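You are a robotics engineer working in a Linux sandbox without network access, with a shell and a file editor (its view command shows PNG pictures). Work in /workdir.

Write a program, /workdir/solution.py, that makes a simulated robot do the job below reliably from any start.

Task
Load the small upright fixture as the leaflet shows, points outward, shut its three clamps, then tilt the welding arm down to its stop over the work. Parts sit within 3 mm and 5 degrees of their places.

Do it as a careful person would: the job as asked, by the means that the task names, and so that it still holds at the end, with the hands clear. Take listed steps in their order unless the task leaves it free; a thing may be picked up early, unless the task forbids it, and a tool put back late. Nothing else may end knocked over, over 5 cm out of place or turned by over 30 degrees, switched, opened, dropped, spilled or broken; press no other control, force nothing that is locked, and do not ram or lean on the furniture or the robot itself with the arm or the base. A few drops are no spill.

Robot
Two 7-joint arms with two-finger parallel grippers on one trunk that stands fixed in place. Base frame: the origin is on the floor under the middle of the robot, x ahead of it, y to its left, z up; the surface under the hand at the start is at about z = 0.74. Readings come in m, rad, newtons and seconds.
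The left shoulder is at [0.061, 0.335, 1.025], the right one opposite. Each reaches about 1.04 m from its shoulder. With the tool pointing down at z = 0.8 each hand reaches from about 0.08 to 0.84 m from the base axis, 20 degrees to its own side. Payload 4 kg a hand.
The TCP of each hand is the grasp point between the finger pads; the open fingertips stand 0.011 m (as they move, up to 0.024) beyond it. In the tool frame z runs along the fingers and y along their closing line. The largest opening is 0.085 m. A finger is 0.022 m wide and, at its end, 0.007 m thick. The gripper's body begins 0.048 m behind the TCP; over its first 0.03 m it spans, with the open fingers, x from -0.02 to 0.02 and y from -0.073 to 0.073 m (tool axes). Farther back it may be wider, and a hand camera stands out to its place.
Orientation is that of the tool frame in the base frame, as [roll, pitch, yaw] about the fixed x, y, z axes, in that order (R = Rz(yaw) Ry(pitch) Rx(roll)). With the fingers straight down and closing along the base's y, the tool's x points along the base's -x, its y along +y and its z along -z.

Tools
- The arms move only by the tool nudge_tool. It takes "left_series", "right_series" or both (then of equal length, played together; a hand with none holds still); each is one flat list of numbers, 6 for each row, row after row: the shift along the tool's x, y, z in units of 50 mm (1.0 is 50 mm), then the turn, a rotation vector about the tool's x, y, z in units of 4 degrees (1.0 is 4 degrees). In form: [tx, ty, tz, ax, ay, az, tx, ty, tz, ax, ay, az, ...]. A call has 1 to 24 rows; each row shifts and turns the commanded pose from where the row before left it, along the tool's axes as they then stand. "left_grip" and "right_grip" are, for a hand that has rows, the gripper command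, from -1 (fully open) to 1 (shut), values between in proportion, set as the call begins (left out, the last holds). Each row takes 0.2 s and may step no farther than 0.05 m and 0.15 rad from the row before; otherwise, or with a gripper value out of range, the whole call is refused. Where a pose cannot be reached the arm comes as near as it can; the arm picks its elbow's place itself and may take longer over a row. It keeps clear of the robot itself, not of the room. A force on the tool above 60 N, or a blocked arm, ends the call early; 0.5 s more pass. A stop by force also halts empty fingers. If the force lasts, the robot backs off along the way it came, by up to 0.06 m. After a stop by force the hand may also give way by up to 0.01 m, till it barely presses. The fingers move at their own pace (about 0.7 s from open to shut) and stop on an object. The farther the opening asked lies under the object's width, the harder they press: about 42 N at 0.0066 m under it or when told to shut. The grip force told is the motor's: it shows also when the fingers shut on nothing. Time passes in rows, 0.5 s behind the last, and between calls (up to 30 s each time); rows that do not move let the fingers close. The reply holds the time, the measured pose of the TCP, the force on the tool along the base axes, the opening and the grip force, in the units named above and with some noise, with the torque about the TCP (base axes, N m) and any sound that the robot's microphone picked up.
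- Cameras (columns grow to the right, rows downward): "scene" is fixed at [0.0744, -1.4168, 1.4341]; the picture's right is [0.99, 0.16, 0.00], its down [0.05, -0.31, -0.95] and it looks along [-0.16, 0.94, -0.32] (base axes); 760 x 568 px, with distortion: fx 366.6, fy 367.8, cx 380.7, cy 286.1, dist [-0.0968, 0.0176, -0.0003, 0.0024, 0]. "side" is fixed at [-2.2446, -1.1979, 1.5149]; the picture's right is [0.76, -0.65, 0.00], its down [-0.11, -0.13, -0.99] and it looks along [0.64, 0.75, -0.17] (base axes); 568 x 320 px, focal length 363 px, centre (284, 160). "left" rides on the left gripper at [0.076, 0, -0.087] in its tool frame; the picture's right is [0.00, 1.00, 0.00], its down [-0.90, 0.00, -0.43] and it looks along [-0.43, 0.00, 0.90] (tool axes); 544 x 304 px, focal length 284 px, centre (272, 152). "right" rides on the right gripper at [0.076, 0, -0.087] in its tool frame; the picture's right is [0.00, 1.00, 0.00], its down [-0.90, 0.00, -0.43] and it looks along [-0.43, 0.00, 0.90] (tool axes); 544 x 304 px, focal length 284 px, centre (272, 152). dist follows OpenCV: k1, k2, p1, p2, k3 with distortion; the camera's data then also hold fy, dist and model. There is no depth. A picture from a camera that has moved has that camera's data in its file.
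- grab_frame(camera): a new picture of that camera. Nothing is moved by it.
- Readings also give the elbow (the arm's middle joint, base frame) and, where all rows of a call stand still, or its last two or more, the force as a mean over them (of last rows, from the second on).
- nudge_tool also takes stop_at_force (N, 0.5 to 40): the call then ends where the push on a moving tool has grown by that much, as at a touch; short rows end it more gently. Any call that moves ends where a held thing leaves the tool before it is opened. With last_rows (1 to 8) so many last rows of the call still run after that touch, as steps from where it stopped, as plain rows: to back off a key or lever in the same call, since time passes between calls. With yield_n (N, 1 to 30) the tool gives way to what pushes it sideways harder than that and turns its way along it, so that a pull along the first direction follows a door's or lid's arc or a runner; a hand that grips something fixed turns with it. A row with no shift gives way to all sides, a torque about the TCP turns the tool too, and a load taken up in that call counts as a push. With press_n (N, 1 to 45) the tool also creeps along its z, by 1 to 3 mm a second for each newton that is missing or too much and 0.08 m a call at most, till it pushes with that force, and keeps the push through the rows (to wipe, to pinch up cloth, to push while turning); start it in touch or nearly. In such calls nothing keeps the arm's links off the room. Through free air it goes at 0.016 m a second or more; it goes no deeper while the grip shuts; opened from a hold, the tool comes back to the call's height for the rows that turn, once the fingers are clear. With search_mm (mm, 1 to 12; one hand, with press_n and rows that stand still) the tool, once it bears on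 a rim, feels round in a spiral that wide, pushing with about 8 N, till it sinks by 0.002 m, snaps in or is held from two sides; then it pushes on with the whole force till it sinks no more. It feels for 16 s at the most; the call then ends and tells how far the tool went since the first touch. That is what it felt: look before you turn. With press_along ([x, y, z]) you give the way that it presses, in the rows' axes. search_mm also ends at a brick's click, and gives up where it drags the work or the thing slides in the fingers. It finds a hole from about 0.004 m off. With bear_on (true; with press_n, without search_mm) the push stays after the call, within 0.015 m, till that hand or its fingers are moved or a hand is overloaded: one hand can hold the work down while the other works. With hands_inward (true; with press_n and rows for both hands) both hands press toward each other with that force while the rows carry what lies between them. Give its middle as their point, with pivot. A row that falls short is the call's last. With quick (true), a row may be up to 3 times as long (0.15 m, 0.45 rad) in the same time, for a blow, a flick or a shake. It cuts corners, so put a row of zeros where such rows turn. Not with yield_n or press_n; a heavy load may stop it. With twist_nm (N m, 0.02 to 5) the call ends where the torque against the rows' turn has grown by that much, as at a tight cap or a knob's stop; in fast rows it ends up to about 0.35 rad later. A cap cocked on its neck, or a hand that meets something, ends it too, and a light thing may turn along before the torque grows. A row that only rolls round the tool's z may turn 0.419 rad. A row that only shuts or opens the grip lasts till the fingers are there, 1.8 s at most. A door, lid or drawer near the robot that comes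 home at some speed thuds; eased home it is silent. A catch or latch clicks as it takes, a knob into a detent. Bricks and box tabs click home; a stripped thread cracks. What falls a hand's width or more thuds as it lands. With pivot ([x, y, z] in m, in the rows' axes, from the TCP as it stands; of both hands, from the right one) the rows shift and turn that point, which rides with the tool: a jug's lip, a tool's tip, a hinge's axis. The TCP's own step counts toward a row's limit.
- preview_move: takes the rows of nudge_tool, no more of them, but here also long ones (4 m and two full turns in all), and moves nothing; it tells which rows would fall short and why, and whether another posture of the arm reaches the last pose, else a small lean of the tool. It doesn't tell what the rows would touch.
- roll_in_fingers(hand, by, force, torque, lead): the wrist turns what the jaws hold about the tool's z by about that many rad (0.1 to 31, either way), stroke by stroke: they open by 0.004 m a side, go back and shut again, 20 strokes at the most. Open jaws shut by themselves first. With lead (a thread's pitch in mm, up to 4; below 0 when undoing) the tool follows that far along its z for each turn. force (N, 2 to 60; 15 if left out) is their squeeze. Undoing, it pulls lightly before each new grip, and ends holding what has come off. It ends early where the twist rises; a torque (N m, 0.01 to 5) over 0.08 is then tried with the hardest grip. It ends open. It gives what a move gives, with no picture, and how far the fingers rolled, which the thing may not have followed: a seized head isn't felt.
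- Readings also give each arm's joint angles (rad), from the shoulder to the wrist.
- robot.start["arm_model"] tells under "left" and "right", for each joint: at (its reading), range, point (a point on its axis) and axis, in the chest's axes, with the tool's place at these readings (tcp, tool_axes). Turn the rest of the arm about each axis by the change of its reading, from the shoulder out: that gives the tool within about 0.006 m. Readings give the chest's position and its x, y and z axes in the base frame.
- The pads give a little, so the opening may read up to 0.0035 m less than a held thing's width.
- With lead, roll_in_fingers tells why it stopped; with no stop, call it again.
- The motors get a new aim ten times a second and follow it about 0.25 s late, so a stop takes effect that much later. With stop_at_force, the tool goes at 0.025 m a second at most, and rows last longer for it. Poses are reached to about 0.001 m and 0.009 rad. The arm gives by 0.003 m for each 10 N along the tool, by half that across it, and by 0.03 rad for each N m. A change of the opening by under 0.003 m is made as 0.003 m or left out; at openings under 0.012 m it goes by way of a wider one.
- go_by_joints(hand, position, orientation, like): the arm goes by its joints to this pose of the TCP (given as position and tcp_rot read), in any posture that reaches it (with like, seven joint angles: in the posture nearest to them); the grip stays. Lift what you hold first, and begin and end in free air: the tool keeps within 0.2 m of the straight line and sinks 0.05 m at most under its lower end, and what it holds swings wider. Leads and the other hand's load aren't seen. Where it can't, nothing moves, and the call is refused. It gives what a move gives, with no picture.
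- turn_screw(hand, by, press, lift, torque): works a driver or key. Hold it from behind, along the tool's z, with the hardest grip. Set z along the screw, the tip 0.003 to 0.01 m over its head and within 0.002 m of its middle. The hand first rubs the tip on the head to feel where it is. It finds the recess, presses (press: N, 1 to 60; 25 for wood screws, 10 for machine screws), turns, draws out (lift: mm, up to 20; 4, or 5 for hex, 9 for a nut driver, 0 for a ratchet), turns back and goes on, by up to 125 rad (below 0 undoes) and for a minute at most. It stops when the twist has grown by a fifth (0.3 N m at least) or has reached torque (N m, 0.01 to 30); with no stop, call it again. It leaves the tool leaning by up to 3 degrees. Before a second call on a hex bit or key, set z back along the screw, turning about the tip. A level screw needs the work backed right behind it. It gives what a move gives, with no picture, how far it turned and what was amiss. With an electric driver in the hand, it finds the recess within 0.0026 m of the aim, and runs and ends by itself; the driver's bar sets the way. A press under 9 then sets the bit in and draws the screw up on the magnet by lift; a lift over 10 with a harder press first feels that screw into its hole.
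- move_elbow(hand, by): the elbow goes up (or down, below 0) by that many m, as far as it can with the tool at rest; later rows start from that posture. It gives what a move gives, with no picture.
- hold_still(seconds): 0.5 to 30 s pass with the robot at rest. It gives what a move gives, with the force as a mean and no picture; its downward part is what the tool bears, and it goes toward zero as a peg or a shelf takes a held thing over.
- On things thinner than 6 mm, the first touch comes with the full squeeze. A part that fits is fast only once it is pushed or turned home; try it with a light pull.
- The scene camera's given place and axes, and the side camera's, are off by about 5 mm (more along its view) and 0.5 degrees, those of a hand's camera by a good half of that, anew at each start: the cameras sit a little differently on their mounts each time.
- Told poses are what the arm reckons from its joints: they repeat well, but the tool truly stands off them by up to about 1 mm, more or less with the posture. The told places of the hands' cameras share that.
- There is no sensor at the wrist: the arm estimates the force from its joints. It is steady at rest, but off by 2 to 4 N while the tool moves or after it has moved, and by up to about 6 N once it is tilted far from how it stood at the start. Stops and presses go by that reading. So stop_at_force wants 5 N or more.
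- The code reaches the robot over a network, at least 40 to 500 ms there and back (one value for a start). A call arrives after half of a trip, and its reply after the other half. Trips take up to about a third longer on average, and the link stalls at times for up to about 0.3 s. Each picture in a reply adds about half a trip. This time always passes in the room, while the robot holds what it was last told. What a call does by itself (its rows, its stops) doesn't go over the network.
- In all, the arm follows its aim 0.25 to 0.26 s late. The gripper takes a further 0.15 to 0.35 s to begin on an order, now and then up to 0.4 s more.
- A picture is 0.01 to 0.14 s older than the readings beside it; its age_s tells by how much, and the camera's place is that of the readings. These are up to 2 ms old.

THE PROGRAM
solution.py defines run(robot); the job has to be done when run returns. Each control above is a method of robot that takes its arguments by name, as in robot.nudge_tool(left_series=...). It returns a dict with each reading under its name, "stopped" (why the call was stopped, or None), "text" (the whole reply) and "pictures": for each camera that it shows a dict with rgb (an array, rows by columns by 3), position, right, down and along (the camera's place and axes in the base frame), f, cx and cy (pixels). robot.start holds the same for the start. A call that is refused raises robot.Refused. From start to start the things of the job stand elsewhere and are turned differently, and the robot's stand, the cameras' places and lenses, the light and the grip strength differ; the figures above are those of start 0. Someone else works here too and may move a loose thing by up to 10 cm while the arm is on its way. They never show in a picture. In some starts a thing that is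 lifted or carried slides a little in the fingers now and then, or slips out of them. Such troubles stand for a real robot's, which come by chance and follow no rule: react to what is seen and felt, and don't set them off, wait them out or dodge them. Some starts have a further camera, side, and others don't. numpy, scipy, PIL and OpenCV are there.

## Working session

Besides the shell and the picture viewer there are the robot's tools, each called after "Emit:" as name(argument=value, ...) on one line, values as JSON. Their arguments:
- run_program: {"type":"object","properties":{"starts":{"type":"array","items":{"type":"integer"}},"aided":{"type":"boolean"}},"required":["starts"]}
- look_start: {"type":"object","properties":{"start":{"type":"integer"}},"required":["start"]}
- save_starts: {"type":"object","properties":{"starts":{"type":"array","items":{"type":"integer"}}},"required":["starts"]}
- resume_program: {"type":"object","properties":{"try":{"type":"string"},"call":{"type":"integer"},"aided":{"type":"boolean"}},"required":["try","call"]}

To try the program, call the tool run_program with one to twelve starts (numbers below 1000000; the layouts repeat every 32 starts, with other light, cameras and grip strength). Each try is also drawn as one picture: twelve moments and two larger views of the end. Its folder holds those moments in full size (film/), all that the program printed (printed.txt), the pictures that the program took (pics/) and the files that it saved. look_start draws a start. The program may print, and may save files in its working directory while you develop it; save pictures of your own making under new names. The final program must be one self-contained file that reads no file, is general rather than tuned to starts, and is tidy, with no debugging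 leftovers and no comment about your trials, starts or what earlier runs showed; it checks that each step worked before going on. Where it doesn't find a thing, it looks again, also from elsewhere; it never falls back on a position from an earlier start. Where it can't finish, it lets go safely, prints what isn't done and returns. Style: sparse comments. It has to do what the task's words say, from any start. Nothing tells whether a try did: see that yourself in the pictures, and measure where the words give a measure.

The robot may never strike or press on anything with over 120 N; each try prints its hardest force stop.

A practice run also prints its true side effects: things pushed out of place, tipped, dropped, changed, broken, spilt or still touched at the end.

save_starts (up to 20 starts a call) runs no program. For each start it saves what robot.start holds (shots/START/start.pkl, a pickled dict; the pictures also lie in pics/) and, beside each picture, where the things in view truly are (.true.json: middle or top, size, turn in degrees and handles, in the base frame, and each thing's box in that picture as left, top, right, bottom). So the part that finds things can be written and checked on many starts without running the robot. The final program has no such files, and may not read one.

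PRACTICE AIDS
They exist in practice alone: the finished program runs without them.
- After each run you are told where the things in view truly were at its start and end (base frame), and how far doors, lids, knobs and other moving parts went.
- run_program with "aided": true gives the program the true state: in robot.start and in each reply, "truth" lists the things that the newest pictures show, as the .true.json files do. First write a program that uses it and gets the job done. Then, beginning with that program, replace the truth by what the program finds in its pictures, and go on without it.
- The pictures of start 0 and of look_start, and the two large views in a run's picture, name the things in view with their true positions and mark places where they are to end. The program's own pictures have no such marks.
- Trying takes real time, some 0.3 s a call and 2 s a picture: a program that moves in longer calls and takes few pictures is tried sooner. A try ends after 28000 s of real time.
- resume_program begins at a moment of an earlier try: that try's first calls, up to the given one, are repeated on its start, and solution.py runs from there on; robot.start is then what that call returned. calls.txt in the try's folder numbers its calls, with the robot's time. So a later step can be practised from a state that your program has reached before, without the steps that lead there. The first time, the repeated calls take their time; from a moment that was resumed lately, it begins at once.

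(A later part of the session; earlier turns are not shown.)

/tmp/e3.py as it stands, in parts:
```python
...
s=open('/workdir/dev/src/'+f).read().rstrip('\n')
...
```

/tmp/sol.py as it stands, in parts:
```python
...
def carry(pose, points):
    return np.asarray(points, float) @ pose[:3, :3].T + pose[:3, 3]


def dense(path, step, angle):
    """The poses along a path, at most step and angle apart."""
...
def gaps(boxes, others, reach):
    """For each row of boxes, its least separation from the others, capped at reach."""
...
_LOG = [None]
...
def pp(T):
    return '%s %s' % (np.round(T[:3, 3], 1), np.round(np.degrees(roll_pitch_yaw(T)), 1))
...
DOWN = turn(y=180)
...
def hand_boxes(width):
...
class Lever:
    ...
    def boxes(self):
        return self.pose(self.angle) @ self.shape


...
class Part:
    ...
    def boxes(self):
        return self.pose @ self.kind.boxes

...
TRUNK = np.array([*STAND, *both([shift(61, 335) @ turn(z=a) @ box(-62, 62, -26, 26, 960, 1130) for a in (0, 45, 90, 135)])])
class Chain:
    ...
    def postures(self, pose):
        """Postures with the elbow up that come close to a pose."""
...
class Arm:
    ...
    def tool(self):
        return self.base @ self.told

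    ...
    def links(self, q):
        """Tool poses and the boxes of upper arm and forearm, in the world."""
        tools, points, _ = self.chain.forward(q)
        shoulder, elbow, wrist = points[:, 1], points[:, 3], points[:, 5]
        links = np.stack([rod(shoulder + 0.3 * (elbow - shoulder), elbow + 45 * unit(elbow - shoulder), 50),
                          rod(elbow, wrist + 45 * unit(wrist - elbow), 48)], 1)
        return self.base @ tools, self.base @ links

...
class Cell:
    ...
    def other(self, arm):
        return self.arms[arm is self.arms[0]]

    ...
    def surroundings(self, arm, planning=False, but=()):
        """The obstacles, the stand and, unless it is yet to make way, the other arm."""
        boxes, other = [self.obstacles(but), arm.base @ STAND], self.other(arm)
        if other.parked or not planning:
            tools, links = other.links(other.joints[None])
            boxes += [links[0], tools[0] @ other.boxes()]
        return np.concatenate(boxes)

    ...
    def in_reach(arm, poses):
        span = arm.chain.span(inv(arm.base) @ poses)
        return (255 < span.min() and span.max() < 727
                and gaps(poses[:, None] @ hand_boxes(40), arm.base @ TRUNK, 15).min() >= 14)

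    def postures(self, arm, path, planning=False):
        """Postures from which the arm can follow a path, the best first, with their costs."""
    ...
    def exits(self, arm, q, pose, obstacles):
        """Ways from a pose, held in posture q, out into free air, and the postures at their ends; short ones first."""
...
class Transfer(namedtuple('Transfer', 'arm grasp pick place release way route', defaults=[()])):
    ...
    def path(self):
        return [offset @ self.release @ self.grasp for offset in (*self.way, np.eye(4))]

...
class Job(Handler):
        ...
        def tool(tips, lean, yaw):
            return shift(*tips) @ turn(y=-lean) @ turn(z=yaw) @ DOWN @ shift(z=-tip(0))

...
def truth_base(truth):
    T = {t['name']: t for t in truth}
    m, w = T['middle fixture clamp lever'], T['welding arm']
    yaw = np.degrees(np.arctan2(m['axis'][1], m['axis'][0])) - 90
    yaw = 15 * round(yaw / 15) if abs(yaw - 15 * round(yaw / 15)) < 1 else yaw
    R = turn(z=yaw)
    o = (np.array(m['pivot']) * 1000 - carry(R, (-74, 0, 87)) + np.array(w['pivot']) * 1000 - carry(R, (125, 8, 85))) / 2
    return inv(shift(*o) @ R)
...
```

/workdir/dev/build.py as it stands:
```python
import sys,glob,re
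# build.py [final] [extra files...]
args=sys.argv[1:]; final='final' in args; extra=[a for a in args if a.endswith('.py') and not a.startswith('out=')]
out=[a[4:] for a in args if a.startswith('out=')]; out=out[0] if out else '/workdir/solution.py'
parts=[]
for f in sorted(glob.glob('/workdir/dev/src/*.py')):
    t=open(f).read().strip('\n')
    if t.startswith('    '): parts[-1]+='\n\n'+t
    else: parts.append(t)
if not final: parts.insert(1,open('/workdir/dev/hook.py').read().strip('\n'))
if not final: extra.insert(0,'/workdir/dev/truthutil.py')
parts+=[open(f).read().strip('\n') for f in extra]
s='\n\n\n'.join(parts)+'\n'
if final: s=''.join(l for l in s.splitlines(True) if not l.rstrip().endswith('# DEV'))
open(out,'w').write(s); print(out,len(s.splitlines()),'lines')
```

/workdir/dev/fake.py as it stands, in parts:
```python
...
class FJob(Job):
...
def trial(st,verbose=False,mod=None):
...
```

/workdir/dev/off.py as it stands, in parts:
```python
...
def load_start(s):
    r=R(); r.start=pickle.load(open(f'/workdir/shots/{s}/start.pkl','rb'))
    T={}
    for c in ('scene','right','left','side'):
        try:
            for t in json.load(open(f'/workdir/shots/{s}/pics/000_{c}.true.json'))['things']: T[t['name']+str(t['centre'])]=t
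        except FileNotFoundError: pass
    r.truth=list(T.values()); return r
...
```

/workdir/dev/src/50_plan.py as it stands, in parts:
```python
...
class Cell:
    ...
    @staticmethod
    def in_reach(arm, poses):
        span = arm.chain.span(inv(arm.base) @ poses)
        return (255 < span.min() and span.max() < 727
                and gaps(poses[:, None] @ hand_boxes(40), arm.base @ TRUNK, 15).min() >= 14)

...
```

```bash
cd /workdir && cat dev/src/60_watch.py && cat dev/fake.py && cat dev/hook.py && cat dev/thold2.py
```

```text
# ---------------------------------------------------------------- finding things

BENCH_GRID = Grid(-260, 460, -380, 500, 2)
ROUND = [(-90, -90, 0), (-90, 110, 0), (110, -150, 90), (110, 260, -70), (150, -60, 150), (260, 280, 0),
         (150, 120, -140), (-90, 0, 80), (-90, 0, -80), (280, -150, 60), (-60, 300, 0), (-60, -220, 0)]


class Watch(Cell):
    """Keeps the model of the cell in step with what the hand cameras show."""

    def __init__(self, robot):
        super().__init__(robot)
        self.free, self.arms_in_use = None, []

    def snap(self, arm):
        arm.rest()
        view = View(arm, arm.call('grab_frame', camera=arm.name)['pictures'][arm.name])
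        keep_shot(self, view)  # DEV
        if arm.calibrated:
            self.register(view)
        return view

    def blockers(self, but=None):
        loads = [arm.load.boxes() for arm in self.arms if arm.load not in (None, but)]
        return np.concatenate([self.things([but]), *loads])

    def calibrate(self, arm, views):
        """Fits the fixture's place and the camera's seat on the gripper to views of the fixture and the fingers."""
        def fixture(x, k):
            return inv(twist(x) @ arm.mean_base @ views[k].told @ twist(x[12 + 6 * k:]) @ twist(x[6:]))

        fingers = [Sighting(view.within(np.ones_like(view.usable)), PAD_EDGES, lambda x: inv(arm.mount @ twist(x[6:])))
                   for view in views]
        sightings = fingers + [Sighting(view, FIXTURE_EDGES, lambda x, k=k: fixture(x, k), self.blockers())
                               for k, view in enumerate(views)]
        spread = np.r_[15, 15, 1.5, 0.08, 0.08, 3, 3, 3, 5, 0.4, 0.4, 0.4, (0.3, 0.3, 0.3, 0.05, 0.05, 0.05) * len(views)]
        seats = []
        for seat in itertools.product((0, -4, 4), (0, -4, 4), (0, -6, 6, -12, 12)):
            x = align(fingers[:1], spread[:12], (6, 4, 2.5, 1.5), np.r_[np.zeros(6), seat, 0, 0, 0])
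            seats.append((fingers[0].support, np.pad(x, (0, 6 * len(views)))))
        quality, x = 0, max(seats, key=lambda item: item[0])[1]
        for attempt in range(10):
            guess = x + bool(attempt) * self.random.normal(0, np.minimum(spread, 5)) * (np.arange(len(x)) < 6)
            guess = align(sightings, spread, (12, 9, 7, 6, 5, 4, 3, 2, 1.5, 1.5), guess)
            if support(sightings) > quality:
                quality, x = support(sightings), guess
            if quality > 0.82 or quality > 0.72 and attempt > 2:
                break
        log('calibrate', arm.name, attempt, round(quality, 2), x[:6], x[6:12], [(s.count, round(s.support, 2)) for s in sightings])  # DEV
        if quality > 0.6:
            arm.base = arm.mean_base = twist(x) @ arm.mean_base
            arm.lens, arm.calibrated = twist(x[6:]), True
            for k, view in enumerate(views):
                view.nudge = x[12 + 6 * k:][:6]
            arm.wood = np.median([self.wood_colour(view) for view in views])
            if not self.other(arm).calibrated:
                self.other(arm).base = self.other(arm).mean_base = arm.base

    def register(self, view):
        """Takes up the arm's small error in its present posture from the fixture's edges."""
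        arm = view.arm
        sighting = Sighting(view, FIXTURE_EDGES, lambda x: inv(arm.mean_base @ view.told @ twist(x) @ arm.lens), self.blockers())
        x = align([sighting], (0.8, 0.8, 0.8, 0.12, 0.12, 0.12), (3, 2, 1.5))
        log('register', x, sighting.count, round(sighting.support, 2))  # DEV
        if sighting.count > 40 and sighting.support > 0.35:
            view.nudge = x
        arm.base = arm.mean_base @ view.told @ twist(view.nudge) @ inv(view.told)

    def open_pixels(self, view, but=None):
        """The pixels in which neither the hand nor the fixture or a part in it stands."""
        fixed = [t.boxes() for t in (*self.clamps, self.welder, *self.parts) if t is not but and getattr(t, 'slot', True)]
        return view.usable & ~view.cover([carry(b, CORNERS) for b in np.concatenate([FIXTURE, *fixed])], 2)

    def wood_colour(self, view):
        middle = (np.abs(view.ground()[..., :2] - (20, 20)) < (180, 300)).all(2)
        return np.percentile(view.warm[middle & self.open_pixels(view)], 60)

    def metal(self, view):
        """1 where a picture shows bare metal, -1 where it shows the bench, 0 where it cannot tell."""
        return ((view.arm.wood - 0.25 - view.warm) / 0.1).clip(-1, 1) * (self.open_pixels(view) & (brink(view.ground()) > 0))

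    @staticmethod
    def outline_match(kind, pose, views, metal):
        """How well a lying part's top shows as metal with bench around it, 1 at best; its sides mirror the bench."""
        solids = [carry(pose, solid) for solid in kind.solids]
        top = solids[0][solids[0][:, 2] > solids[0][:, 2].max() - 1]
        inside = np.concatenate([e[view.cover([top])] for view, e in zip(views, metal)])
        around = np.concatenate([e[view.cover(solids, 4) & ~view.cover(solids, 1)] for view, e in zip(views, metal)])
        return (inside.sum() / max(np.count_nonzero(inside), 30) - around.sum() / max(np.count_nonzero(around), 30)) / 2

    def fit_part(self, part, pose, views, spread, reaches, shade=0.3):
        """Refines a part's pose; spread is along and about the world's axes at the part's middle."""
        middle = carry(pose, part.kind.middle)

        def moved(x):
            return about(middle, twist(x)) @ pose

        def place(x, view):
            return inv(view.pose) @ moved(x)

        blockers = np.concatenate([inv(pose) @ self.blockers(part), part.kind.shades])
        sightings = [Sighting(view, part.kind.edges, lambda x, view=view: place(x, view), blockers, shade) for view in views]
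        x = align(sightings, spread, reaches)
        return Match(moved(x), sightings)

    @staticmethod
    def hull(views, metal, height):
        """A map of the bench at some height: 1 where the views show metal, -1 where they show the bench."""
        layers = np.array([view.flatten(e, BENCH_GRID, height) for view, e in zip(views, metal)])
        return (layers.sum(0) / np.maximum((np.abs(layers) > 0.05).sum(0), 1)).astype(np.float32)

    @staticmethod
    def footprints(hull, length, width, count=6):
        """The best places for a rectangle of metal with bench around it."""
        cell, size = BENCH_GRID.cell, 580
        found = []
        for yaw in range(0, 90 if length == width else 180, 4):
            warp = cv2.getRotationMatrix2D((hull.shape[1] / 2, hull.shape[0] / 2), -yaw, 1)
            warp[:, 2] += size / 2 - np.array(hull.shape[::-1]) / 2
            turned = cv2.warpAffine(hull, warp, (size, size))

            def total(image, margin):
                return cv2.boxFilter(image, -1, ((width + margin) // cell | 1, (length + margin) // cell | 1), normalize=False)

            known = (np.abs(turned) > 0.05).astype(np.float32)
            area = length * width / cell ** 2
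            inside = total(turned, -3) / np.maximum(total(known, -3), 0.5 * area)
            around = (total(turned, 14) - total(turned, 2)) / np.maximum(total(known, 14) - total(known, 2), (length + width) * 1.5)
            score = (inside - around) / 2
            for i, j in np.argwhere((score > 0.62) & (score == cv2.dilate(score, np.ones((9, 9))))):
                column, row = cv2.invertAffineTransform(warp) @ (j, i, 1)
                found.append((score[i, j], BENCH_GRID.origin + cell * np.array([row, column]), yaw))
        best = []
        for score, place, yaw in sorted(found, key=lambda item: -item[0]):
            if len(best) < count and on_bench(place) and all(norm(place - pose[:2, 3]) > 30 for pose in best):
                best.append(shift(*place) @ turn(z=yaw))
        return best

    def find_lying(self, views, kinds):
        """Parts of these kinds that the views show lying on the bench, the surest first."""
        metal, found = [self.metal(view) for view in views], []
        for kind in kinds:
            probe = Part(kind, np.eye(4))
            length, width, height = np.ptp(carry(kind.rests[0], kind.solids[0]), axis=0).round().astype(int)
            for place in self.footprints(self.hull(views, metal, height), length - 12 * (kind is UPRIGHT), width):
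                poses = [place @ rest for rest in kind.rests]
                fits = [self.fit_part(probe, pose, views, (8, 8, 0.3, 0.2, 0.2, 5), (6, 4, 2.5, 1.5)) for pose in poses]
                rated = [(self.outline_match(kind, fit.pose, views, metal), fit) for fit in fits]
                outline, fit = max(rated, key=lambda r: r[0] + 0.3 * r[1].support)
                log('   cand', kind.name, pp(fit.pose), [(round(r[0], 2), round(r[1].support, 2)) for r in rated], round(fit.weight))  # DEV
                if outline > 0.7 and fit.support > 0.35 and fit.weight > 9:
                    found.append((outline + 0.3 * fit.support, Part(kind, fit.pose)))
        return [part for _, part in sorted(found, key=lambda item: -item[0])]

    def unexplained(self, view):
        """The pixels that neither the hand nor an edge of anything known takes up."""
        to_camera, known = inv(view.pose), self.blockers()
        marks = np.zeros(view.size[::-1], np.uint8)
        for edges, pose in [(FIXTURE_EDGES, np.eye(4)), *((part.kind.edges, part.pose) for part in self.parts)]:
            points, ways, _ = view.edge_samples(edges, to_camera @ pose, inv(pose) @ known)
            for a, b in zip(*(view.project(carry(to_camera @ pose, points + k * ways)).round().astype(int) for k in (-5, 5))):
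                cv2.line(marks, a, b, 1, 4)
        busy = [FITTINGS, *(thing.boxes() for thing in (*self.clamps, self.welder))]
        return (marks == 0) & view.usable & ~view.cover([carry(b, CORNERS) for b in np.concatenate(busy)], 1)

    def find_astray(self, views, lost, seats):
        """A lost part where colour does not tell: near some seats, standing on the bench or lying on the base plate."""
        kind, probe = lost.kind, Part(lost.kind, lost.pose)
        places = Grid(-130, 130, -130, 130, 4).level(0).reshape(-1, 3) + lost.middle * (1, 1, 0)
        on_plate = places[(np.abs(places - (8, 0, 0)) < np.add((48, 170, 1), np.ptp(kind.points, axis=0).max() / 2)).all(1)]
        groups = [nearby(Part(kind, seat), 12) for seat in seats]
        groups.append(strewn(shift(z=5) @ kind.rests[0], on_plate, range(0, 90 if kind is FOOT else 180, 5)))
        groups += [strewn(np.eye(4), places, range(0, 360, 18))] * (kind is UPRIGHT)
        views, fits = [view.within(self.unexplained(view)) for view in views], []
        for poses in groups:
            poses = poses[gaps(poses[:, None] @ kind.boxes, FIXTURE, 0) > -3.5] if len(poses) else poses
            if not len(poses):
                continue
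            borne, whole = sum(view.scan(kind.edges, inv(view.pose) @ poses) for view in views)
            for pose in leaders(poses, borne - whole / 2, kind.points, 3, 10):
                fits += [self.fit_part(probe, way, views, (4, 4, 2, 3, 3, 4), (4, 2.5, 1.5), 0.7) for way in ways_of(kind, pose)]
        fit = max(fits, key=lambda fit: fit.evidence)
        log('   astray', pp(fit.pose), round(fit.support, 2), sorted(round(f.evidence) for f in fits)[::-1][:12])  # DEV
        return [Part(kind, fit.pose)] if fit.evidence > 3 else []
# Kinematic stand-in for the robot: tests planning only, with true poses in place of vision.
import sys; sys.path.insert(0,'/workdir/dev')
from off import *
import os,traceback
class Fake:
    class Refused(Exception): pass
    def __init__(s,start):
        s.start=start; s.r=dict(start); s.ch={h:Chain(start,h) for h in('left','right')}; s.t=0; s.calls=0; s.swings=0; s.job=None; s.pics=0; s.mingap=99; s.log=[]
        s.q={h:np.array(start[h+'_joint angles']) for h in s.ch}; s.aim={h:s.ch[h].forward(s.q[h][None])[0][0] for h in s.ch}
        for h in s.ch: s.set(h)
        s.start=dict(s.r)
    def set(s,h):
        T=s.ch[h].forward(s.q[h][None])[0][0]
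        s.r[h+'_position']=T[:3,3]/1000; s.r[h+'_tcp_rot']=Rotation.from_matrix(T[:3,:3]).as_euler('xyz'); s.r[h+'_joint angles']=s.q[h].copy()
    def reply(s,stopped=None,text=''):
        s.calls+=1; s.t+=0.6; return dict(s.r,stopped=stopped,text=text,time=s.t)
    def hold_still(s,seconds): s.t+=seconds; return s.reply()
    def nudge_tool(s,left_series=None,right_series=None,left_grip=None,right_grip=None,stop_at_force=None):
        h='left' if left_series else 'right'; rows=np.reshape(left_series or right_series,(-1,6)); g=left_grip if h=='left' else right_grip
        assert len(rows)<=24 and norm(rows[:,:3],axis=1).max()<=1 and norm(rows[:,3:],axis=1).max()*4<=8.59
        arm=s.job.arms[h=='left']
        if g is not None:
            w=85*(1-g)/2; T=arm.base@s.aim[h]
            for p in s.job.parts:
                if gaps((T@box(-10,10,-5,5,0,20))[None,None],p.boxes(),1)[0]<0: w=max(w,p.kind.width-1)
            if norm(T[:3,3]-s.job.welder.grip(s.job.welder.angle))<15: w=max(w,24)
            s.r[h+'_opening']=w/1000
        for row in rows:
            nxt=s.aim[h]@twist(row*(50,50,50,4,4,4)); s.t+=max(0.2,norm(row[:3])*50/25*bool(stop_at_force))
            if stop_at_force and s.floor is not None and (arm.base@nxt)[2,3]<s.floor-0.5:
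                s.set(h); s.r[h+'_position'][2]+=(s.floor-(arm.base@s.aim[h])[2,3])/1000; return s.reply('force')
            Q,m=s.ch[h].follow(s.q[h][None],[nxt,nxt])
            if s.ch[h].margin(Q[0,-1])<0 or norm(s.ch[h].forward(Q[:,-1])[0][0,:3,3]-nxt[:3,3])>1:
                s.set(h); return s.reply(text='out of reach')
            s.q[h]=Q[0,-1]; s.aim[h]=nxt
        s.set(h); return s.reply()
    floor=None
    def go_by_joints(s,hand,position,orientation,like):
        s.q[hand]=np.array(like); s.aim[hand]=s.ch[hand].forward(s.q[hand][None])[0][0]; s.set(hand); s.t+=2.5; s.swings+=1; return s.reply()
def truth_parts(r,B):
    out=[]
    for t in r.truth:
        k=KINDS.get(t['name'])
        if not k: continue
        c=carry(B,np.array(t['centre'])*1000); R=frame(B[:3,:3])@turn(z=t['yaw'])
        if k is UPRIGHT: R=R@turn(z=90)@turn(y=90)
        if k is CROSS: R=R@turn(z=90)
        c[2]={FOOT:11,UPRIGHT:12.5,CROSS:10}[k]
        out.append(Part(k,shift(*c)@R@shift(*-k.middle)))
    return out
class FJob(Job):
    def snap(s,arm): s.robot.pics+=1; return None
    def register(s,v): pass
    def locate(s,*a,**k): pass
    def confirm(s,*a,**k): s.robot.pics+=1
    def map_bench(s,v): pass
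    def check_hold(s,arm): s.robot.pics+=1
    def calibrate(s,arm,own): arm.calibrated=True
    def find_fixture(s):
        B=s.B
        for arm in s.arms: arm.base=arm.mean_base=B
        for arm in s.arms[::-1]:
            for x,y,hd in ((0,60,15),(60,150,75)):
                try: s.look(arm,(x,arm.side*y,30),440,-arm.side*hd)
                except NoWay as e: log('NOLOOK',arm.name,e)
            arm.calibrated=True
        s.arms_in_use=list(s.arms)
    def find_parts(s,*a,**k):
        s.parts=s.P; s.free=on_bench(BENCH_GRID.points)
        s.clutter=np.array([box(-200,250,480,900,0,100)]+[shift(-20,y)@box(-60,60,-13,13,0,25) for y in(383,440)]+[shift(100,y)@box(-19,19,-19,19,0,25) for y in(375,440)])
    def lower(s,arm,release,slack=0):
        s.robot.floor=(release@inv(arm.hold))[2,3]
        try: return super().lower(arm,release,slack)
        finally: s.robot.floor=None; s.robot.aim[arm.name]=arm.aim
    def lever_angle(s,arm,lever):
        angles = np.arange(-15, lever.travel + 16)
        points = np.array([carry(lever.pose(a), [(lever.radius + r, 0, 0) for r in range(-9, 10, 3)]) for a in angles])
        s.look(arm, points[15:-15:8, 3], 170 + lever.radius, like=arm.tool, but=lever); return lever.travel
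    def tilt(s,lever): super().tilt(lever); lever.home=True
import io
class Tee(io.StringIO):
    def __init__(s,v): super().__init__(); s.v=v; s.line=''
    def write(s,t):
        s.line+=t
        if s.line.endswith('\n'):
            if s.v>1 or s.v and not s.line.startswith(('   #','   swung','lowered','   route ')): print('%5.1f'%time.process_time(),s.line[:-1][:180],flush=True)
            s.line=''
        return super().write(t)
def trial(st,verbose=False,mod=None):
    r=load_start(st); f=Fake(r.start); j=FJob(f); f.job=j; j.B=truth_base(r.truth); j.P=truth_parts(r,j.B)
    if mod: mod(j)
    buf=Tee(verbose); sol._LOG[0]=buf; t=time.process_time(); err=''
    try: j.work(); j.leave(); err=str([n for n,_ in j.to_do()] or '')
    except Exception as e: trial.exc=e; err=traceback.format_exc(limit=-4) if not isinstance(e,Setback) else repr(e)+' '+' '.join(x.name for x in traceback.extract_tb(e.__traceback__))
    trial.job=j
    L=buf.getvalue().split('\n')
    print(st,'parts',len(j.P),'t=%d calls=%d swings=%d pics=%d cpu=%.0f'%(f.t,f.calls,f.swings,f.pics,time.process_time()-t),' '.join(l.split()[3][0]+('>' if 'None' not in l else '_') if l.startswith('PICK') else '!' for l in L if l.startswith(('PICK','SETBACK'))),err,flush=True)
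if __name__=='__main__':
    v=sys.argv.count('-v')
    for st in [int(a) for a in sys.argv[1:] if a!='-v'] or range(22): trial(st,v)
import pickle as _pickle, time as _time
np.set_printoptions(precision=2, suppress=True, linewidth=200, legacy='1.25')
_LOG = [None]
_SHOTS = []
_T0 = _time.process_time()
_N = [0]
def log(*a, **k):
    if _LOG[0] is None:
        _LOG[0] = open('log.txt', 'w')
    print(*a, **k, file=_LOG[0], flush=True)
def pp(T):
    return '%s %s' % (np.round(T[:3, 3], 1), np.round(np.degrees(roll_pitch_yaw(T)), 1))
def log_call(arm, control, arguments, reply):
    _N[0] += 1
    extra = [l for l in reply['text'].split('\n') if l.strip() and not l.startswith(('left_', 'right_', 'time', 'chest', 'left joints', 'right joints', 'truth'))]
    a = {k: (len(v) // 6 if k.endswith('series') else v) for k, v in arguments.items() if k not in ('position', 'orientation', 'like')}
    if control == 'grab_frame':
        log('   #%d grab %s' % (_N[0], arm.name)); return
    log('   #%d t=%.0f cpu=%.0f %s %s -> %s w=%.1f F=%s' % (_N[0], reply.get('time', 0), _time.process_time() - _T0, control[:5], a, pp(arm.tool @ inv(DOWN)), arm.width, arm.force), (reply['stopped'] or '')[:90], load_err(arm), str(extra)[:300] if extra else '')
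def keep_shot(cell, view):
    arm = view.arm
    _SHOTS.append(dict(hand=arm.name, pic=arm.readings['pictures'][arm.name], truth=arm.readings.get('truth'), tag=getattr(cell, 'tag', ''), call=_N[0],
        last={k: v for k, v in arm.readings.items() if k not in ('pictures', 'truth', 'arm_model')}, base=arm.mean_base, lens=arm.lens, wood=arm.wood,
        load=None if arm.load not in cell.parts else cell.parts.index(arm.load), hold=arm.hold, parts=[(p.kind.name, p.pose, p.slot is not None) for p in cell.parts],
        levers=[l.angle for l in (*cell.clamps, cell.welder)]))
    log('   shot', len(_SHOTS) - 1, getattr(cell, 'tag', ''))
def save_shots(robot):
    _pickle.dump((robot.start, _SHOTS), open('shots.pkl', 'wb'))
def log_truth(cell, part):
    truth = cell.arms[0].readings.get('truth')
    if not truth: return ''
    e = truth_err(part, truth, truth_base(cell.robot.start['truth']))
    return 'ERR %s' % (None if e is None else np.round(e, 1))
def load_err(arm):
    truth = arm.readings.get('truth')
    if not truth or arm.load is None: return ''
    e = truth_err(arm.load, truth, truth_base(arm.robot.start['truth']))
    return 'LOAD %s' % (None if e is None else np.round(e, 1))
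# scores fit_hold over saved runs: thold2.py runs...
import sys; sys.path.insert(0,'/workdir/dev')
from show import *
sol._LOG[0]=open('/dev/null','w')
E={}; bad=[]; T={}
for run in sys.argv[1:]:
    r,shots=open_run(run); B=truth_base(r.start['truth']); hold=None
    for k,sh in enumerate(shots):
        if not sh['tag'].startswith('hold'): hold=None; continue
        j,arm,v=restore(r,sh); j.register(v)
        if hold is None: hold=sh['hold']; down=-arm.tool[2,:3]
        arm.hold=hold; arm.down=down; h=j.fit_hold(arm,v)
        arm.load.pose=arm.tool@h; e=truth_err(arm.load,sh['truth'],B)
        key=sh['tag'][5:10]+('side' if arm.load.kind is UPRIGHT and abs(h[2,2])<0.8 else '')
        if e is not None:
            E.setdefault(key,[]).append(norm(e[:3]))
            if norm(e[:3])>3: bad.append('%s:%d %s %s'%(run.split('start')[1],k,key,e[:3].round()))
        if k%3==0:
            for d,pv in ((5,2),(11,-3)):
                arm.hold=inv(shift(*unit(-arm.tool[2,:3]*(1,0,1))*d)@about(PADS,turn(y=pv)))@h; h2=j.fit_hold(arm,v)
                T.setdefault(key,[]).append(norm(carry(h2,arm.load.kind.middle)-carry(h,arm.load.kind.middle)))
        hold=h; down=-arm.tool[2,:3]
for k,e in E.items(): e=np.array(e); t=np.array(T[k]); print(k,len(e),'rms %.2f'%np.sqrt((e**2).mean()),'>2:',(e>2).sum(),'>3:',(e>3).sum(),'| slid',len(t),'>2:',(t>2).sum(),'>4:',(t>4).sum())
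print(bad)
```

```bash
cd /workdir && export OMP_NUM_THREADS=1 OPENBLAS_NUM_THREADS=1 && python dev/build.py out=/tmp/sol.py && (NOBUILD=1 timeout 400 python -W ignore dev/fake.py 11 -v > /tmp/f11.txt 2>&1 &  NOBUILD=1 timeout 400 python -W ignore dev/fake.py 16 -v > /tmp/f16.txt 2>&1; wait); grep -v "trial" /tmp/f11.txt | cut -c1-170 | head -60; echo; grep -v "trial" /tmp/f16.txt | cut -c1-170 | head -60
```

```text
/tmp/sol.py 2237 lines
  5.6    hemmed [0.25 0.25 0.25]
 12.3    chain 97 [('left', array([-100., -156.,    0.]), 11.6), ('left', array([  0., -75.,  30.]), 8.0)]
 12.3 PICK right foot left None 0 [105.6 -97.2  32.4] [ -0. -11.  82.] [-100. -156.    0.] [ -0.  -0. -90.]
 14.9 PUT right foot left None 0 [105.6 -97.2  32.4] [ -0. -11.  82.] [-100. -156.    0.] [ -0.  -0. -90.]
 15.2    hemmed [0.25 0.25 0.25]
 15.7    chain 20 [('left', array([  0., -75.,  30.]), 6.0)]
 15.7 PICK right foot left right foot 0 [-100.  -145.6   32.2] [ 0. 40. 90.] [  0.  -75.2  29.8] [-0. -0.  0.]
 17.8 PUT right foot left right foot 0 [-100.  -145.6   32.2] [ 0. 40. 90.] [  0.  -75.2  29.8] [-0. -0.  0.]
 17.9 slot right foot [-0.  0.  0.] 0.0
 18.1    hemmed [0.25 0.25 0.25]
 25.9    chain 91 [('left', array([ 0., 75., 30.]), 17.0)]
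 25.9 PICK left foot left left foot 0 [ 104.2 -230.4   32.2] [  -0.   40. -161.] [ 0.  75.2 29.8] [ -0.  -0. -90.]
load the left foot: no way to the next pose
 26.9 SETBACK no way to the next pose
 27.1    hemmed [0.25 0.25 0.25]
 35.1    chain 99 [('left', array([ 0., 75., 30.]), 18.7)]
 35.1 PICK left foot left left foot 0 [ 104.2 -230.4   32.2] [  -0.   40. -161.] [ 0.  75.2 29.8] [ -0.  -0. -90.]
load the left foot: no way to the next pose
 35.3 SETBACK no way to the next pose
 35.5    hemmed [0.25 0.25 0.25]
 43.5    chain 114 [('left', array([ 0., 75., 30.]), 20.2)]
 43.5 PICK left foot left left foot 0 [ 104.2 -230.4   32.2] [  -0.   40. -161.] [ 0.  75.2 29.8] [ -0.  -0. -90.]
load the left foot: no way to the next pose
 43.6 SETBACK no way to the next pose
 43.9    hemmed [0.25 0.25 0.25]
 53.6    chain 136 [('left', array([-100., -156.,    0.]), 8.0), ('left', array([ 0., 75., 30.]), 11.2)]
 53.6 PICK left foot left None 0 [ 108.1 -229.    33.1] [ -0. -22.  19.] [-100. -156.    0.] [ -0.  -0. -90.]
 56.3 PUT left foot left None 0 [ 108.1 -229.    33.1] [ -0. -22.  19.] [-100. -156.    0.] [ -0.  -0. -90.]
 56.6    hemmed [0.25 0.25 0.25]
 59.4    chain 24 [('left', array([ 0., 75., 30.]), 8.8)]
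 59.4 PICK left foot left left foot 0 [-100.  -145.6   32.2] [ 0. 40. 90.] [ 0.  75.2 29.8] [-0. -0.  0.]
 62.6 PUT left foot left left foot 0 [-100.  -145.6   32.2] [ 0. 40. 90.] [ 0.  75.2 29.8] [-0. -0.  0.]
 62.7 slot left foot [-0. -0.  0.] 0.0
 62.9    hemmed [0.25]
 67.3    chain 32 [('left', array([124., 212.,   0.]), 5.0), ('left', array([ -0., -76.,  35.]), 6.6)]
 67.3 PICK right upright left None 0 [ 28.8 228.2  28.5] [ 0. 28. 10.] [124. 212.   0.] [ -0.  -0. -90.]
 70.8 PUT right upright left None 0 [ 28.8 228.2  28.5] [ 0. 28. 10.] [124. 212.   0.] [ -0.  -0. -90.]
 71.1    hemmed [0.25]
 72.8    chain 12 [('left', array([ -0., -76.,  35.]), 6.8)]
 72.8 PICK right upright left right upright 0 [124.  206.  161.6] [-0. -0. 90.] [ -0.3 -76.5  34.8] [ -0.  -0. 180.]
 75.8 PUT right upright left right upright 0 [124.  206.  161.6] [-0. -0. 90.] [ -0.3 -76.5  34.8] [ -0.  -0. 180.]
 75.9 slot right upright [-0.3 -1.3  0. ] 0.0
 76.2    hemmed [0.25]
 80.5    chain 35 [('left', array([ 28., 260.,   0.]), 6.2), ('left', array([-0., 76., 35.]), 5.2)]
 80.6 PICK left upright left None 0 [100.  316.7  28.2] [-0. 15.  8.] [ 28. 260.   0.] [ -0.  -0. -90.]
 82.4 PUT left upright left None 0 [100.  316.7  28.2] [-0. 15.  8.] [ 28. 260.   0.] [ -0.  -0. -90.]
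 82.7    hemmed [0.25]
 83.0    chain 10 [('left', array([-0., 76., 35.]), 5.1)]
 83.0 PICK left upright left left upright 0 [ 28.  266.  161.6] [ -0.  -0. -90.] [-0.3 76.5 34.8] [-0. -0.  0.]
 84.9 PUT left upright left left upright 0 [ 28.  266.  161.6] [ -0.  -0. -90.] [-0.3 76.5 34.8] [-0. -0.  0.]
 85.0 slot left upright [-0.3  1.3  0. ] 0.0
 85.0    hemmed []
 88.9    chain 22 [('left', array([-13.,   0.,  81.]), 6.7)]
 88.9 PICK cross tube left cross tube 0 [-117.   104.3   31.9] [  0.  -0. -62.] [-12.6   0.   81.4] [ -0. -22.   0.]
 89.8 PUT cross tube left cross tube 0 [-117.   104.3   31.9] [  0.  -0. -62.] [-12.6   0.   81.4] [ -0. -22.   0.]
 89.9 slot cross tube [-10.98   0.     0.  ] 0.0
 91.5 slot cross tube [-10.98   0.     0.  ] 0.0
 91.5 slot left upright [-0.3  1.3  0. ] 0.0
 91.5 slot right upright [-0.3 -1.3  0. ] 0.0
 93.9 felt 57.99999999999964

  5.2    hemmed [0.45 0.25 0.25]
  5.5    chain 10 [('left', array([  0., -75.,  30.]), 6.3)]
  5.5 PICK right foot left right foot 0 [ -52.5 -209.6   31.5] [ -0.  45. 139.] [  0.  -75.2  29.8] [ -0.  -0. -90.]
  9.5 PUT right foot left right foot 0 [ -52.5 -209.6   31.5] [ -0.  45. 139.] [  0.  -75.2  29.8] [ -0.  -0. -90.]
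  9.6 slot right foot [0. 0. 0.] 0.0
  9.8    hemmed [0.25 0.25 0.25]
 18.4    chain 88 [('right', array([ -84., -220.,    0.]), 5.3), ('right', array([ 0., 75., 30.]), 8.9)]
 18.4 PICK left foot right None 0 [ 131.  -192.    30.7] [-0.  0. 22.] [ -84. -220.    0.] [ -0.  -0. 120.]
 20.1 PUT left foot right None 0 [ 131.  -192.    30.7] [-0.  0. 22.] [ -84. -220.    0.] [ -0.  -0. 120.]
 20.3    hemmed [0.45 0.25 0.25]
 23.3    chain 38 [('right', array([ 0., 75., 30.]), 8.3)]
 23.3 PICK left foot right left foot 0 [ -89.7 -210.2   31.5] [  0.  45. 120.] [ 0.  75.2 29.8] [  -0.   -0. -180.]
 25.8 PUT left foot right left foot 0 [ -89.7 -210.2   31.5] [  0.  45. 120.] [ 0.  75.2 29.8] [  -0.   -0. -180.]
 25.9 slot left foot [-0.  0.  0.] 0.0
 26.1    hemmed [0.25]
 43.8    chain 270 [('left', array([140., 180.,   0.]), 6.1), ('right', array([ -0., -76.,  35.]), 11.0)]
 43.8 PICK right upright left None 0 [102.9 194.7  28.2] [ -0. -15. 170.] [140. 180.   0.] [ -0.  -0. -90.]
 48.3 PUT right upright left None 0 [102.9 194.7  28.2] [ -0. -15. 170.] [140. 180.   0.] [ -0.  -0. -90.]
 48.6    hemmed [0.25]
 59.9    chain 62 [('right', array([ -0., -76.,  35.]), 10.8)]
 59.9 PICK right upright right right upright 0 [140.  170.6 161.1] [ -0. -12.  90.] [ -0.3 -76.5  34.8] [ -0.  -0. 180.]
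load the right upright: no way to the next pose
 63.6 SETBACK no way to the next pose
 63.8    hemmed [0.25]
 73.8    chain 62 [('right', array([ -0., -76.,  35.]), 11.0)]
 73.8 PICK right upright right right upright 0 [140.  170.6 161.1] [ -0. -12.  90.] [ -0.3 -76.5  34.8] [ -0.  -0. 180.]
load the right upright: no way to the next pose
 75.0 SETBACK no way to the next pose
 75.2    hemmed [0.25]
 84.7    chain 62 [('right', array([ -0., -76.,  35.]), 12.5)]
 84.7 PICK right upright right right upright 0 [140.  170.6 161.1] [ -0. -12.  90.] [ -0.3 -76.5  34.8] [ -0.  -0. 180.]
load the right upright: no way to the next pose
 86.0 SETBACK no way to the next pose
 86.1    hemmed [0.25]
 99.8    chain 167 [('right', array([ -0., -76.,  35.]), 15.0)]
 99.8 PICK right upright right right upright 0 [140.  170.6 161.1] [ -0. -12.  90.] [ -0.3 -76.5  34.8] [ -0.  -0. 180.]
load the right upright: no way to the next pose
101.0 SETBACK no way to the next pose
101.2    hemmed [0.25]
123.1    chain 299 [('right', array([ -0., -76.,  35.]), 16.9)]
123.1 PICK right upright right right upright 0 [140.  170.6 161.1] [ -0. -12.  90.] [ -0.3 -76.5  34.8] [ -0.  -0. 180.]
load the right upright: no way to the next pose
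124.4 SETBACK no way to the next pose
124.6    hemmed [0.25]
149.6    chain 351 [('right', array([ -0., -76.,  35.]), 18.7)]
149.6 PICK right upright right right upright 0 [140.  170.6 161.1] [ -0. -12.  90.] [ -0.3 -76.5  34.8] [ -0.  -0. 180.]
load the right upright: no way to the next pose
150.9 SETBACK no way to the next pose
151.1    hemmed [0.25]
181.8    chain 492 [('left', array([-36., 212.,   0.]), 5.5), ('left', array([ -0., -76.,  35.]), 9.7)]
181.8 PICK right upright left None 0 [140.  186.  161.6] [ -0.  -0. -90.] [-36. 212.   0.] [ -0.  -0. 150.]
183.7 PUT right upright left None 0 [140.  186.  161.6] [ -0.  -0. -90.] [-36. 212.   0.] [ -0.  -0. 150.]
184.0    hemmed [0.25]
188.9    chain 88 [('left', array([ -0., -76.,  35.]), 8.3)]
188.9 PICK right upright left right upright 0 [-46.9 218.3 159.6] [  0. -24. -30.] [ -0.3 -76.5  34.8] [ -0.  -0. 180.]
190.9 PUT right upright left right upright 0 [-46.9 218.3 159.6] [  0. -24. -30.] [ -0.3 -76.5  34.8] [ -0.  -0. 180.]
191.0 slot right upright [-0.3 -1.3  0. ] 0.0
191.2    hemmed [0.25]
194.8    chain 24 [('left', array([ 12., 260.,   0.]), 5.9), ('left', array([-0., 76., 35.]), 4.4)]
194.8 PICK left upright left None 0 [ 68.6 295.   26.1] [-0. -0.  9.] [ 12. 260.   0.] [-0. -0. 30.]
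```

```bash
cd /workdir && export OMP_NUM_THREADS=1 OPENBLAS_NUM_THREADS=1 && cat dev/off.py dev/tplan.py dev/sub.py; tail -3 /tmp/f16.txt | cut -c1-200; python - <<'E'
import sys; sys.path.insert(0,'/workdir/dev')
import os; os.environ['NOBUILD']='1'
from off import *
for st in range(22):
    r=load_start(st); B=truth_base(r.truth); print(st,pp(B), carry(B,(61,335,1025)).round(), carry(B,(61,-335,1025)).round())
E
```

```text
import sys,subprocess,pickle,json,time,glob
import os
if not os.environ.get('NOBUILD'): subprocess.run([sys.executable,'/workdir/dev/build.py','out=/tmp/sol.py'],stdout=subprocess.DEVNULL)
sys.path.insert(0,'/tmp')
from sol import *
import sol
sol._LOG[0]=sys.stdout
class R:
    class Refused(Exception): pass
def load_start(s):
    r=R(); r.start=pickle.load(open(f'/workdir/shots/{s}/start.pkl','rb'))
    T={}
    for c in ('scene','right','left','side'):
        try:
            for t in json.load(open(f'/workdir/shots/{s}/pics/000_{c}.true.json'))['things']: T[t['name']+str(t['centre'])]=t
        except FileNotFoundError: pass
    r.truth=list(T.values()); return r
def draw(view,items,sc=2,g=0.7,rgb=None):
    im=cv2.resize((255*(rgb[...,::-1]/255.)**g).astype(np.uint8),None,fx=sc,fy=sc,interpolation=cv2.INTER_CUBIC)
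    for edges,pose,bl,col,*oh in items:
        P,_,_=view.edge_samples(edges,inv(view.pose)@pose,inv(pose)@bl)
        for u,v in (view.project(carry(inv(view.pose)@pose,P))+.5)*sc-.5: cv2.circle(im,(int(round(u)),int(round(v))),1,col,-1)
    return im[::-1,::-1].copy()
def mont(ims,cols,out='/tmp/a.png'):
    h=max(i.shape[0] for i in ims);w=max(i.shape[1] for i in ims); rows=(len(ims)+cols-1)//cols
    M=np.zeros((rows*h,cols*w,3),np.uint8)
    for k,i in enumerate(ims): M[k//cols*h:k//cols*h+i.shape[0],k%cols*w:k%cols*w+i.shape[1]]=i
    cv2.imwrite(out,M)
import sys; sys.path.insert(0,'/workdir/dev')
from fake import *
def state(st,filled):
    r=load_start(st); f=Fake(r.start); j=FJob(f); f.job=j; j.B=truth_base(r.truth); j.P=truth_parts(r,j.B)
    keep=sol._LOG[0]; sol._LOG[0]=open('/dev/null','w'); j.find_fixture(); j.survey(); sol._LOG[0]=keep
    for slot in j.slots[:filled]:
        p=min((p for p in j.parts if p.kind is slot.kind and not p.slot),key=lambda p:j.remoteness(p,slot)); p.pose=slot.pose; p.slot=slot; slot.part=p
    slot=j.slots[filled]; p=min((p for p in j.parts if p.kind is slot.kind and not p.slot),key=lambda p:j.remoteness(p,slot))
    return j,p,slot
if __name__=='__main__':
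    j,p,slot=state(int(sys.argv[1]),int(sys.argv[2])); print(pp(p.pose))
    orig=j.cheapest
    def ch(part,grasps,picks,stations,puts,*a):
        print('grasps',len(grasps),'picks',picks.shape,np.isfinite(picks[-1]).sum(0),np.isfinite(picks).sum((0,1)),'puts',puts.shape,np.isfinite(puts).sum((0,1)),np.isfinite(puts[len(picks)-1:]).sum((0,1)),time.process_time())
        return orig(part,grasps,picks,stations,puts,*a)
    j.cheapest=ch; j.plan(p,slot); print(time.process_time())
def sub(f,a,b,n=1):
    f='/workdir/dev/src/'+f if '/' not in f else f
    s=open(f).read(); assert s.count(a)>=1,(f,a); assert n==0 or s.count(a)==n,(f,a,s.count(a)); open(f,'w').write(s.replace(a,b))
202.3 slot right upright [-0.3 -1.3  0. ] 0.0
205.1 felt 57.99999999999984
16 parts 5 t=739 calls=312 swings=46 pics=66 cpu=206 l> r_ r> l_ r> ! r> ! r> ! r> ! r> ! r> ! l_ l> l_ l> l> 
0 [-385.   95. -740.] [-0. -0.  0.] [-324.  430.  285.] [-324. -240.  285.]
1 [-385.   95. -740.] [-0. -0.  0.] [-324.  430.  285.] [-324. -240.  285.]
2 [-535.  395. -740.] [-0. -0.  0.] [-474.  730.  285.] [-474.   60.  285.]
3 [-435.   45. -740.] [-0. -0.  0.] [-374.  380.  285.] [-374. -290.  285.]
4 [-385.   45. -740.] [-0. -0.  0.] [-324.  380.  285.] [-324. -290.  285.]
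5 [-485.   95. -740.] [-0. -0.  0.] [-424.  430.  285.] [-424. -240.  285.]
6 [-485.   -5. -740.] [-0. -0.  0.] [-424.  330.  285.] [-424. -340.  285.]
7 [-385.   45. -740.] [-0. -0.  0.] [-324.  380.  285.] [-324. -290.  285.]
8 [-435.2 -304.7 -740. ] [-0. -0. 45.] [-629.  -25.  285.] [-155. -498.  285.]
9 [-585.   45. -740.] [-0. -0.  0.] [-524.  380.  285.] [-524. -290.  285.]
10 [-535.   45. -740.] [-0. -0.  0.] [-474.  380.  285.] [-474. -290.  285.]
11 [-385.   45. -740.] [-0. -0.  0.] [-324.  380.  285.] [-324. -290.  285.]
12 [-435.   -5. -740.] [-0. -0.  0.] [-374.  330.  285.] [-374. -340.  285.]
13 [-435.   45. -740.] [-0. -0.  0.] [-374.  380.  285.] [-374. -290.  285.]
14 [-485.   45. -740.] [-0. -0.  0.] [-424.  380.  285.] [-424. -290.  285.]
15 [-435.  145. -740.] [-0. -0.  0.] [-374.  480.  285.] [-374. -190.  285.]
16 [-485.   45. -740.] [-0. -0.  0.] [-424.  380.  285.] [-424. -290.  285.]
17 [-535.   45. -740.] [-0. -0.  0.] [-474.  380.  285.] [-474. -290.  285.]
18 [-585.  345. -740.] [-0. -0.  0.] [-524.  680.  285.] [-524.   10.  285.]
19 [-535.   95. -740.] [-0. -0.  0.] [-474.  430.  285.] [-474. -240.  285.]
20 [-585.   45. -740.] [-0. -0.  0.] [-524.  380.  285.] [-524. -290.  285.]
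21 [-485.   95. -740.] [-0. -0.  0.] [-424.  430.  285.] [-424. -240.  285.]
```

```bash
cd /workdir && export OMP_NUM_THREADS=1 OPENBLAS_NUM_THREADS=1 && cat > /tmp/d11.py <<'E'
import sys; sys.path.insert(0,'/workdir/dev')
from fake import *
class Stop(Exception): pass
orig=FJob.arrive
def arrive(s,arm,path):
    try: return orig(s,arm,path)
    except NoWay:
        import traceback
        if 'look' in [x.name for x in traceback.extract_stack()]: raise
        sol._LOG[0]=sys.stdout
        poses=dense(path,45,10)
        print('FAIL',arm.name,len(path),len(poses),'in_reach',s.in_reach(arm,poses),'other parked',s.other(arm).parked)
        span=arm.chain.span(inv(arm.base)@poses); print('span',span.round())
        print('trunk',gaps(poses[:,None]@hand_boxes(40),arm.base@TRUNK,15).round())
        for n in (3,5,8,12,len(path)):
            print(n,[round(c,2) for c,q in s.postures(arm,path[:n])])
        for p in path: print(pp(p@inv(DOWN)))
        print('now',pp(arm.tool@inv(DOWN)),arm.joints)
        ps=s.postures(arm,path)
        if ps:
            ob=s.surroundings(arm)
            print('exits here',len(list(itertools.islice(s.exits(arm,arm.joints,arm.tool,ob),3))))
            for c,q in ps[:5]: print(round(c,2),q,len(list(itertools.islice(s.exits(arm,q,path[0],ob),2))))
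            print('gap',gaps((path[0]@arm.boxes())[None],ob,40), 'links',gaps(arm.links(ps[0][1][None])[1],ob,60))
        raise Stop
FJob.arrive=arrive
trial(int(sys.argv[1]))
E
(NOBUILD=1 timeout 400 python -W ignore /tmp/d11.py 11 > /tmp/f11.txt 2>&1 &  NOBUILD=1 timeout 400 python -W ignore /tmp/d11.py 16 > /tmp/f16.txt 2>&1; wait); cut -c1-200 /tmp/f11.txt | head -50; cut -c1-200 /tmp/f16.txt | head -50
```

```text
FAIL left 15 26 in_reach False other parked True
span [717. 718. 717. 717. 718. 709. 703. 699. 699. 662. 627. 592. 556. 521. 487. 446. 406. 366. 327. 336. 347. 347. 331. 319. 327. 327.]
trunk [15. 15. 15. 15. 15. 15. 15. 15. 15. 13. 14. 15. 15. 15. 15. 15. 15. 15. 15. 15. 15. 15. 15. 15. 15. 15.]
3 [0.52, 0.61, 0.72, 0.86, 0.99, 1.08, 1.24, 1.35, 1.45, 1.52, 1.6, 1.73, 1.96, 2.06, 2.13, 2.2, 2.8, 2.86, 2.94, 3.05, 3.43, 3.69, 3.78, 4.09]
5 [0.52, 0.62, 0.73, 0.87, 1.0, 1.09, 1.25, 1.35, 1.46, 1.52, 1.6, 1.73, 1.96, 2.07, 2.13, 2.21, 2.8, 2.87, 2.94, 3.05, 3.44, 3.69, 3.78, 4.11]
8 []
12 []
15 []
[  90.8 -235.    49.1] [   0.   40. -161.]
[ 104.2 -230.4   32.2] [   0.   40. -161.]
[ 104.2 -230.4   47.2] [   0.   40. -161.]
[ 104.2 -230.4   47.2] [  -0.   40. -161.]
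[ 104.2 -230.4   67.2] [   0.   40. -161.]
[ -19.8 -243.4   67.2] [   0.   40. -161.]
[ -19.8 -243.4   81.3] [   0.   40. -161.]
[ -76.4 -166.7   82.8] [  -1.9   30.1 -171.6]
[-132.5  -90.    83.6] [  0.  20. 180.]
[-132.5   78.2   83.6] [  0.  20. 180.]
[-73.7  78.2  83.6] [  0.  20. 180.]
[-73.7  78.2  83.6] [  0.  20. 180.]
[-35.4  75.2  71. ] [ -0.  40. 180.]
[-10.4  75.2  70. ] [ -0.  40. 180.]
[-10.4  75.2  62. ] [ -0.  40. 180.]
now [ 102.7 -227.2   97.6] [ -0.  13. 180.] [ 0.91  1.23 -0.58  0.52 -2.38 -1.39  1.92]
11 parts 5 t=155 calls=59 swings=9 pics=16 cpu=23 l_ l> l> Traceback (most recent call last):
  File "/tmp/d11.py", line 6, in arrive
    try: return orig(s,arm,path)
                ~~~~^^^^^^^^^^^^
  File "/tmp/sol.py", line 1126, in arrive
    raise NoWay('no way to the next pose')
sol.NoWay: no way to the next pose

During handling of the above exception, another exception occurred:

Traceback (most recent call last):
  File "/tmp/sol.py", line 2052, in fill
    self.pick(part, plan)
    ~~~~~~~~~^^^^^^^^^^^^
  File "/tmp/sol.py", line 1908, in pick
    self.travel(arm, [*plan._replace(pick=part.pose @ reach).approach, *plan.route, *plan.path])
    ~~~~~~~~~~~^^^^^^^^^^^^^^^^^^^^^^^^^^^^^^^^^^^^^^^^^^^^^^^^^^^^^^^^^^^^^^^^^^^^^^^^^^^^^^^^^
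  File "/tmp/sol.py", line 1109, in travel
    self.arrive(arm, path)
    ~~~~~~~~~~~^^^^^^^^^^^
  File "/tmp/d11.py", line 25, in arrive
    raise Stop
Stop

FAIL right 17 34 in_reach True other parked True
span [717. 713. 717. 717. 709. 703. 698. 694. 693. 693. 696. 700. 706. 713. 699. 686. 675. 666. 638. 610. 582. 544. 507. 471. 437. 405. 375. 393. 413. 413. 437. 456. 476. 463.]
trunk [15. 15. 15. 15. 15. 15. 15. 15. 15. 15. 15. 15. 15. 15. 15. 15. 15. 15. 15. 15. 15. 15. 15. 15. 15. 15. 15. 15. 15. 15. 15. 15. 15. 15.]
3 [0.81, 0.84, 0.94, 1.12, 1.17, 1.19, 1.21, 1.23, 1.27, 1.3, 1.31, 1.31, 1.4, 1.42, 1.5, 1.63, 2.35, 2.5, 2.51, 2.51, 2.57, 2.58, 2.59, 2.6, 2.62, 2.67, 2.69, 2.94, 3.17, 3.27, 3.27, 3.37, 3.52]
5 [0.81, 0.84, 0.94, 1.12, 1.17, 1.19, 1.21, 1.23, 1.27, 1.3, 1.31, 1.31, 1.4, 1.42, 1.95, 2.35, 2.5, 2.51, 2.51, 2.56, 2.59, 2.6, 2.62, 2.67, 2.69, 2.7, 2.94, 3.22, 3.27, 3.37, 3.57, 3.92]
8 [0.84, 0.93, 0.94, 1.12, 1.17, 1.21, 1.31, 2.5, 2.51, 2.56, 2.59, 2.67, 2.71, 2.79, 3.27]
12 [0.84, 0.94, 1.68, 3.57]
17 [0.84, 0.94, 1.89, 3.81]
[140.  166.  182.6] [ -0. -12.  90.]
[140.  170.6 161.1] [ -0. -12.  90.]
[140.  170.6 176.1] [ -0. -12.  90.]
[140.  170.6 176.1] [ -0. -12.  90.]
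[137.1 171.  180.3] [  0. -12.  72.]
[134.5 172.4 184.4] [  0. -12.  54.]
[132.4 174.5 188.6] [ -0. -12.  36.]
[131.  177.1 192.7] [ -0. -12.  18.]
[130.6 180.  196.9] [ -0. -12.  -0.]
[-19.4 240.  196.9] [ -0. -12.  -0.]
[-94.4 180.  196.9] [ -0. -12.  -0.]
[-139.4  -78.   196.9] [ -0. -12.  -0.]
[-79.7 -78.  196.9] [ -0. -12.  -0.]
[-79.7 -78.  196.9] [ -0. -12.  -0.]
[-67.7 -78.  225.9] [ -0. -12.  -0.]
[-11.2 -78.  225.9] [ -0. -12.  -0.]
[ -9.7 -76.5 195.9] [ -0. -12.  -0.]
now [ 96.4 105.1 304.3] [ 0. -4. 60.] [ 0.43  0.99 -1.04  0.49 -2.3  -1.79  0.17]
exits here 3
0.84 [ 0.44  1.18 -1.    0.46 -2.38 -1.54  0.74] 0
0.94 [ 0.41  1.23 -1.32  0.46 -2.08 -1.61  0.69] 0
1.89 [ 0.48  1.13 -0.67  0.46 -2.69 -1.5   0.81] 0
3.81 [-2.66 -1.13  2.47  0.46 -2.69 -1.5   0.81] 0
gap [3.26] links [60.]
16 parts 5 t=333 calls=133 swings=38 pics=25 cpu=59 l> r_ r> l_ r> Traceback (most recent call last):
  File "/tmp/d11.py", line 6, in arrive
    try: return orig(s,arm,path)
                ~~~~^^^^^^^^^^^^
  File "/tmp/sol.py", line 1126, in arrive
    raise NoWay('no way to the next pose')
sol.NoWay: no way to the next pose

During handling of the above exception, another exception occurred:

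Traceback (most recent call last):
  File "/tmp/sol.py", line 2052, in fill
    self.pick(part, plan)
    ~~~~~~~~~^^^^^^^^^^^^
  File "/tmp/sol.py", line 1908, in pick
    self.travel(arm, [*plan._replace(pick=part.pose @ reach).approach, *plan.route, *plan.path])
    ~~~~~~~~~~~^^^^^^^^^^^^^^^^^^^^^^^^^^^^^^^^^^^^^^^^^^^^^^^^^^^^^^^^^^^^^^^^^^^^^^^^^^^^^^^^^
  File "/tmp/sol.py", line 1109, in travel
```

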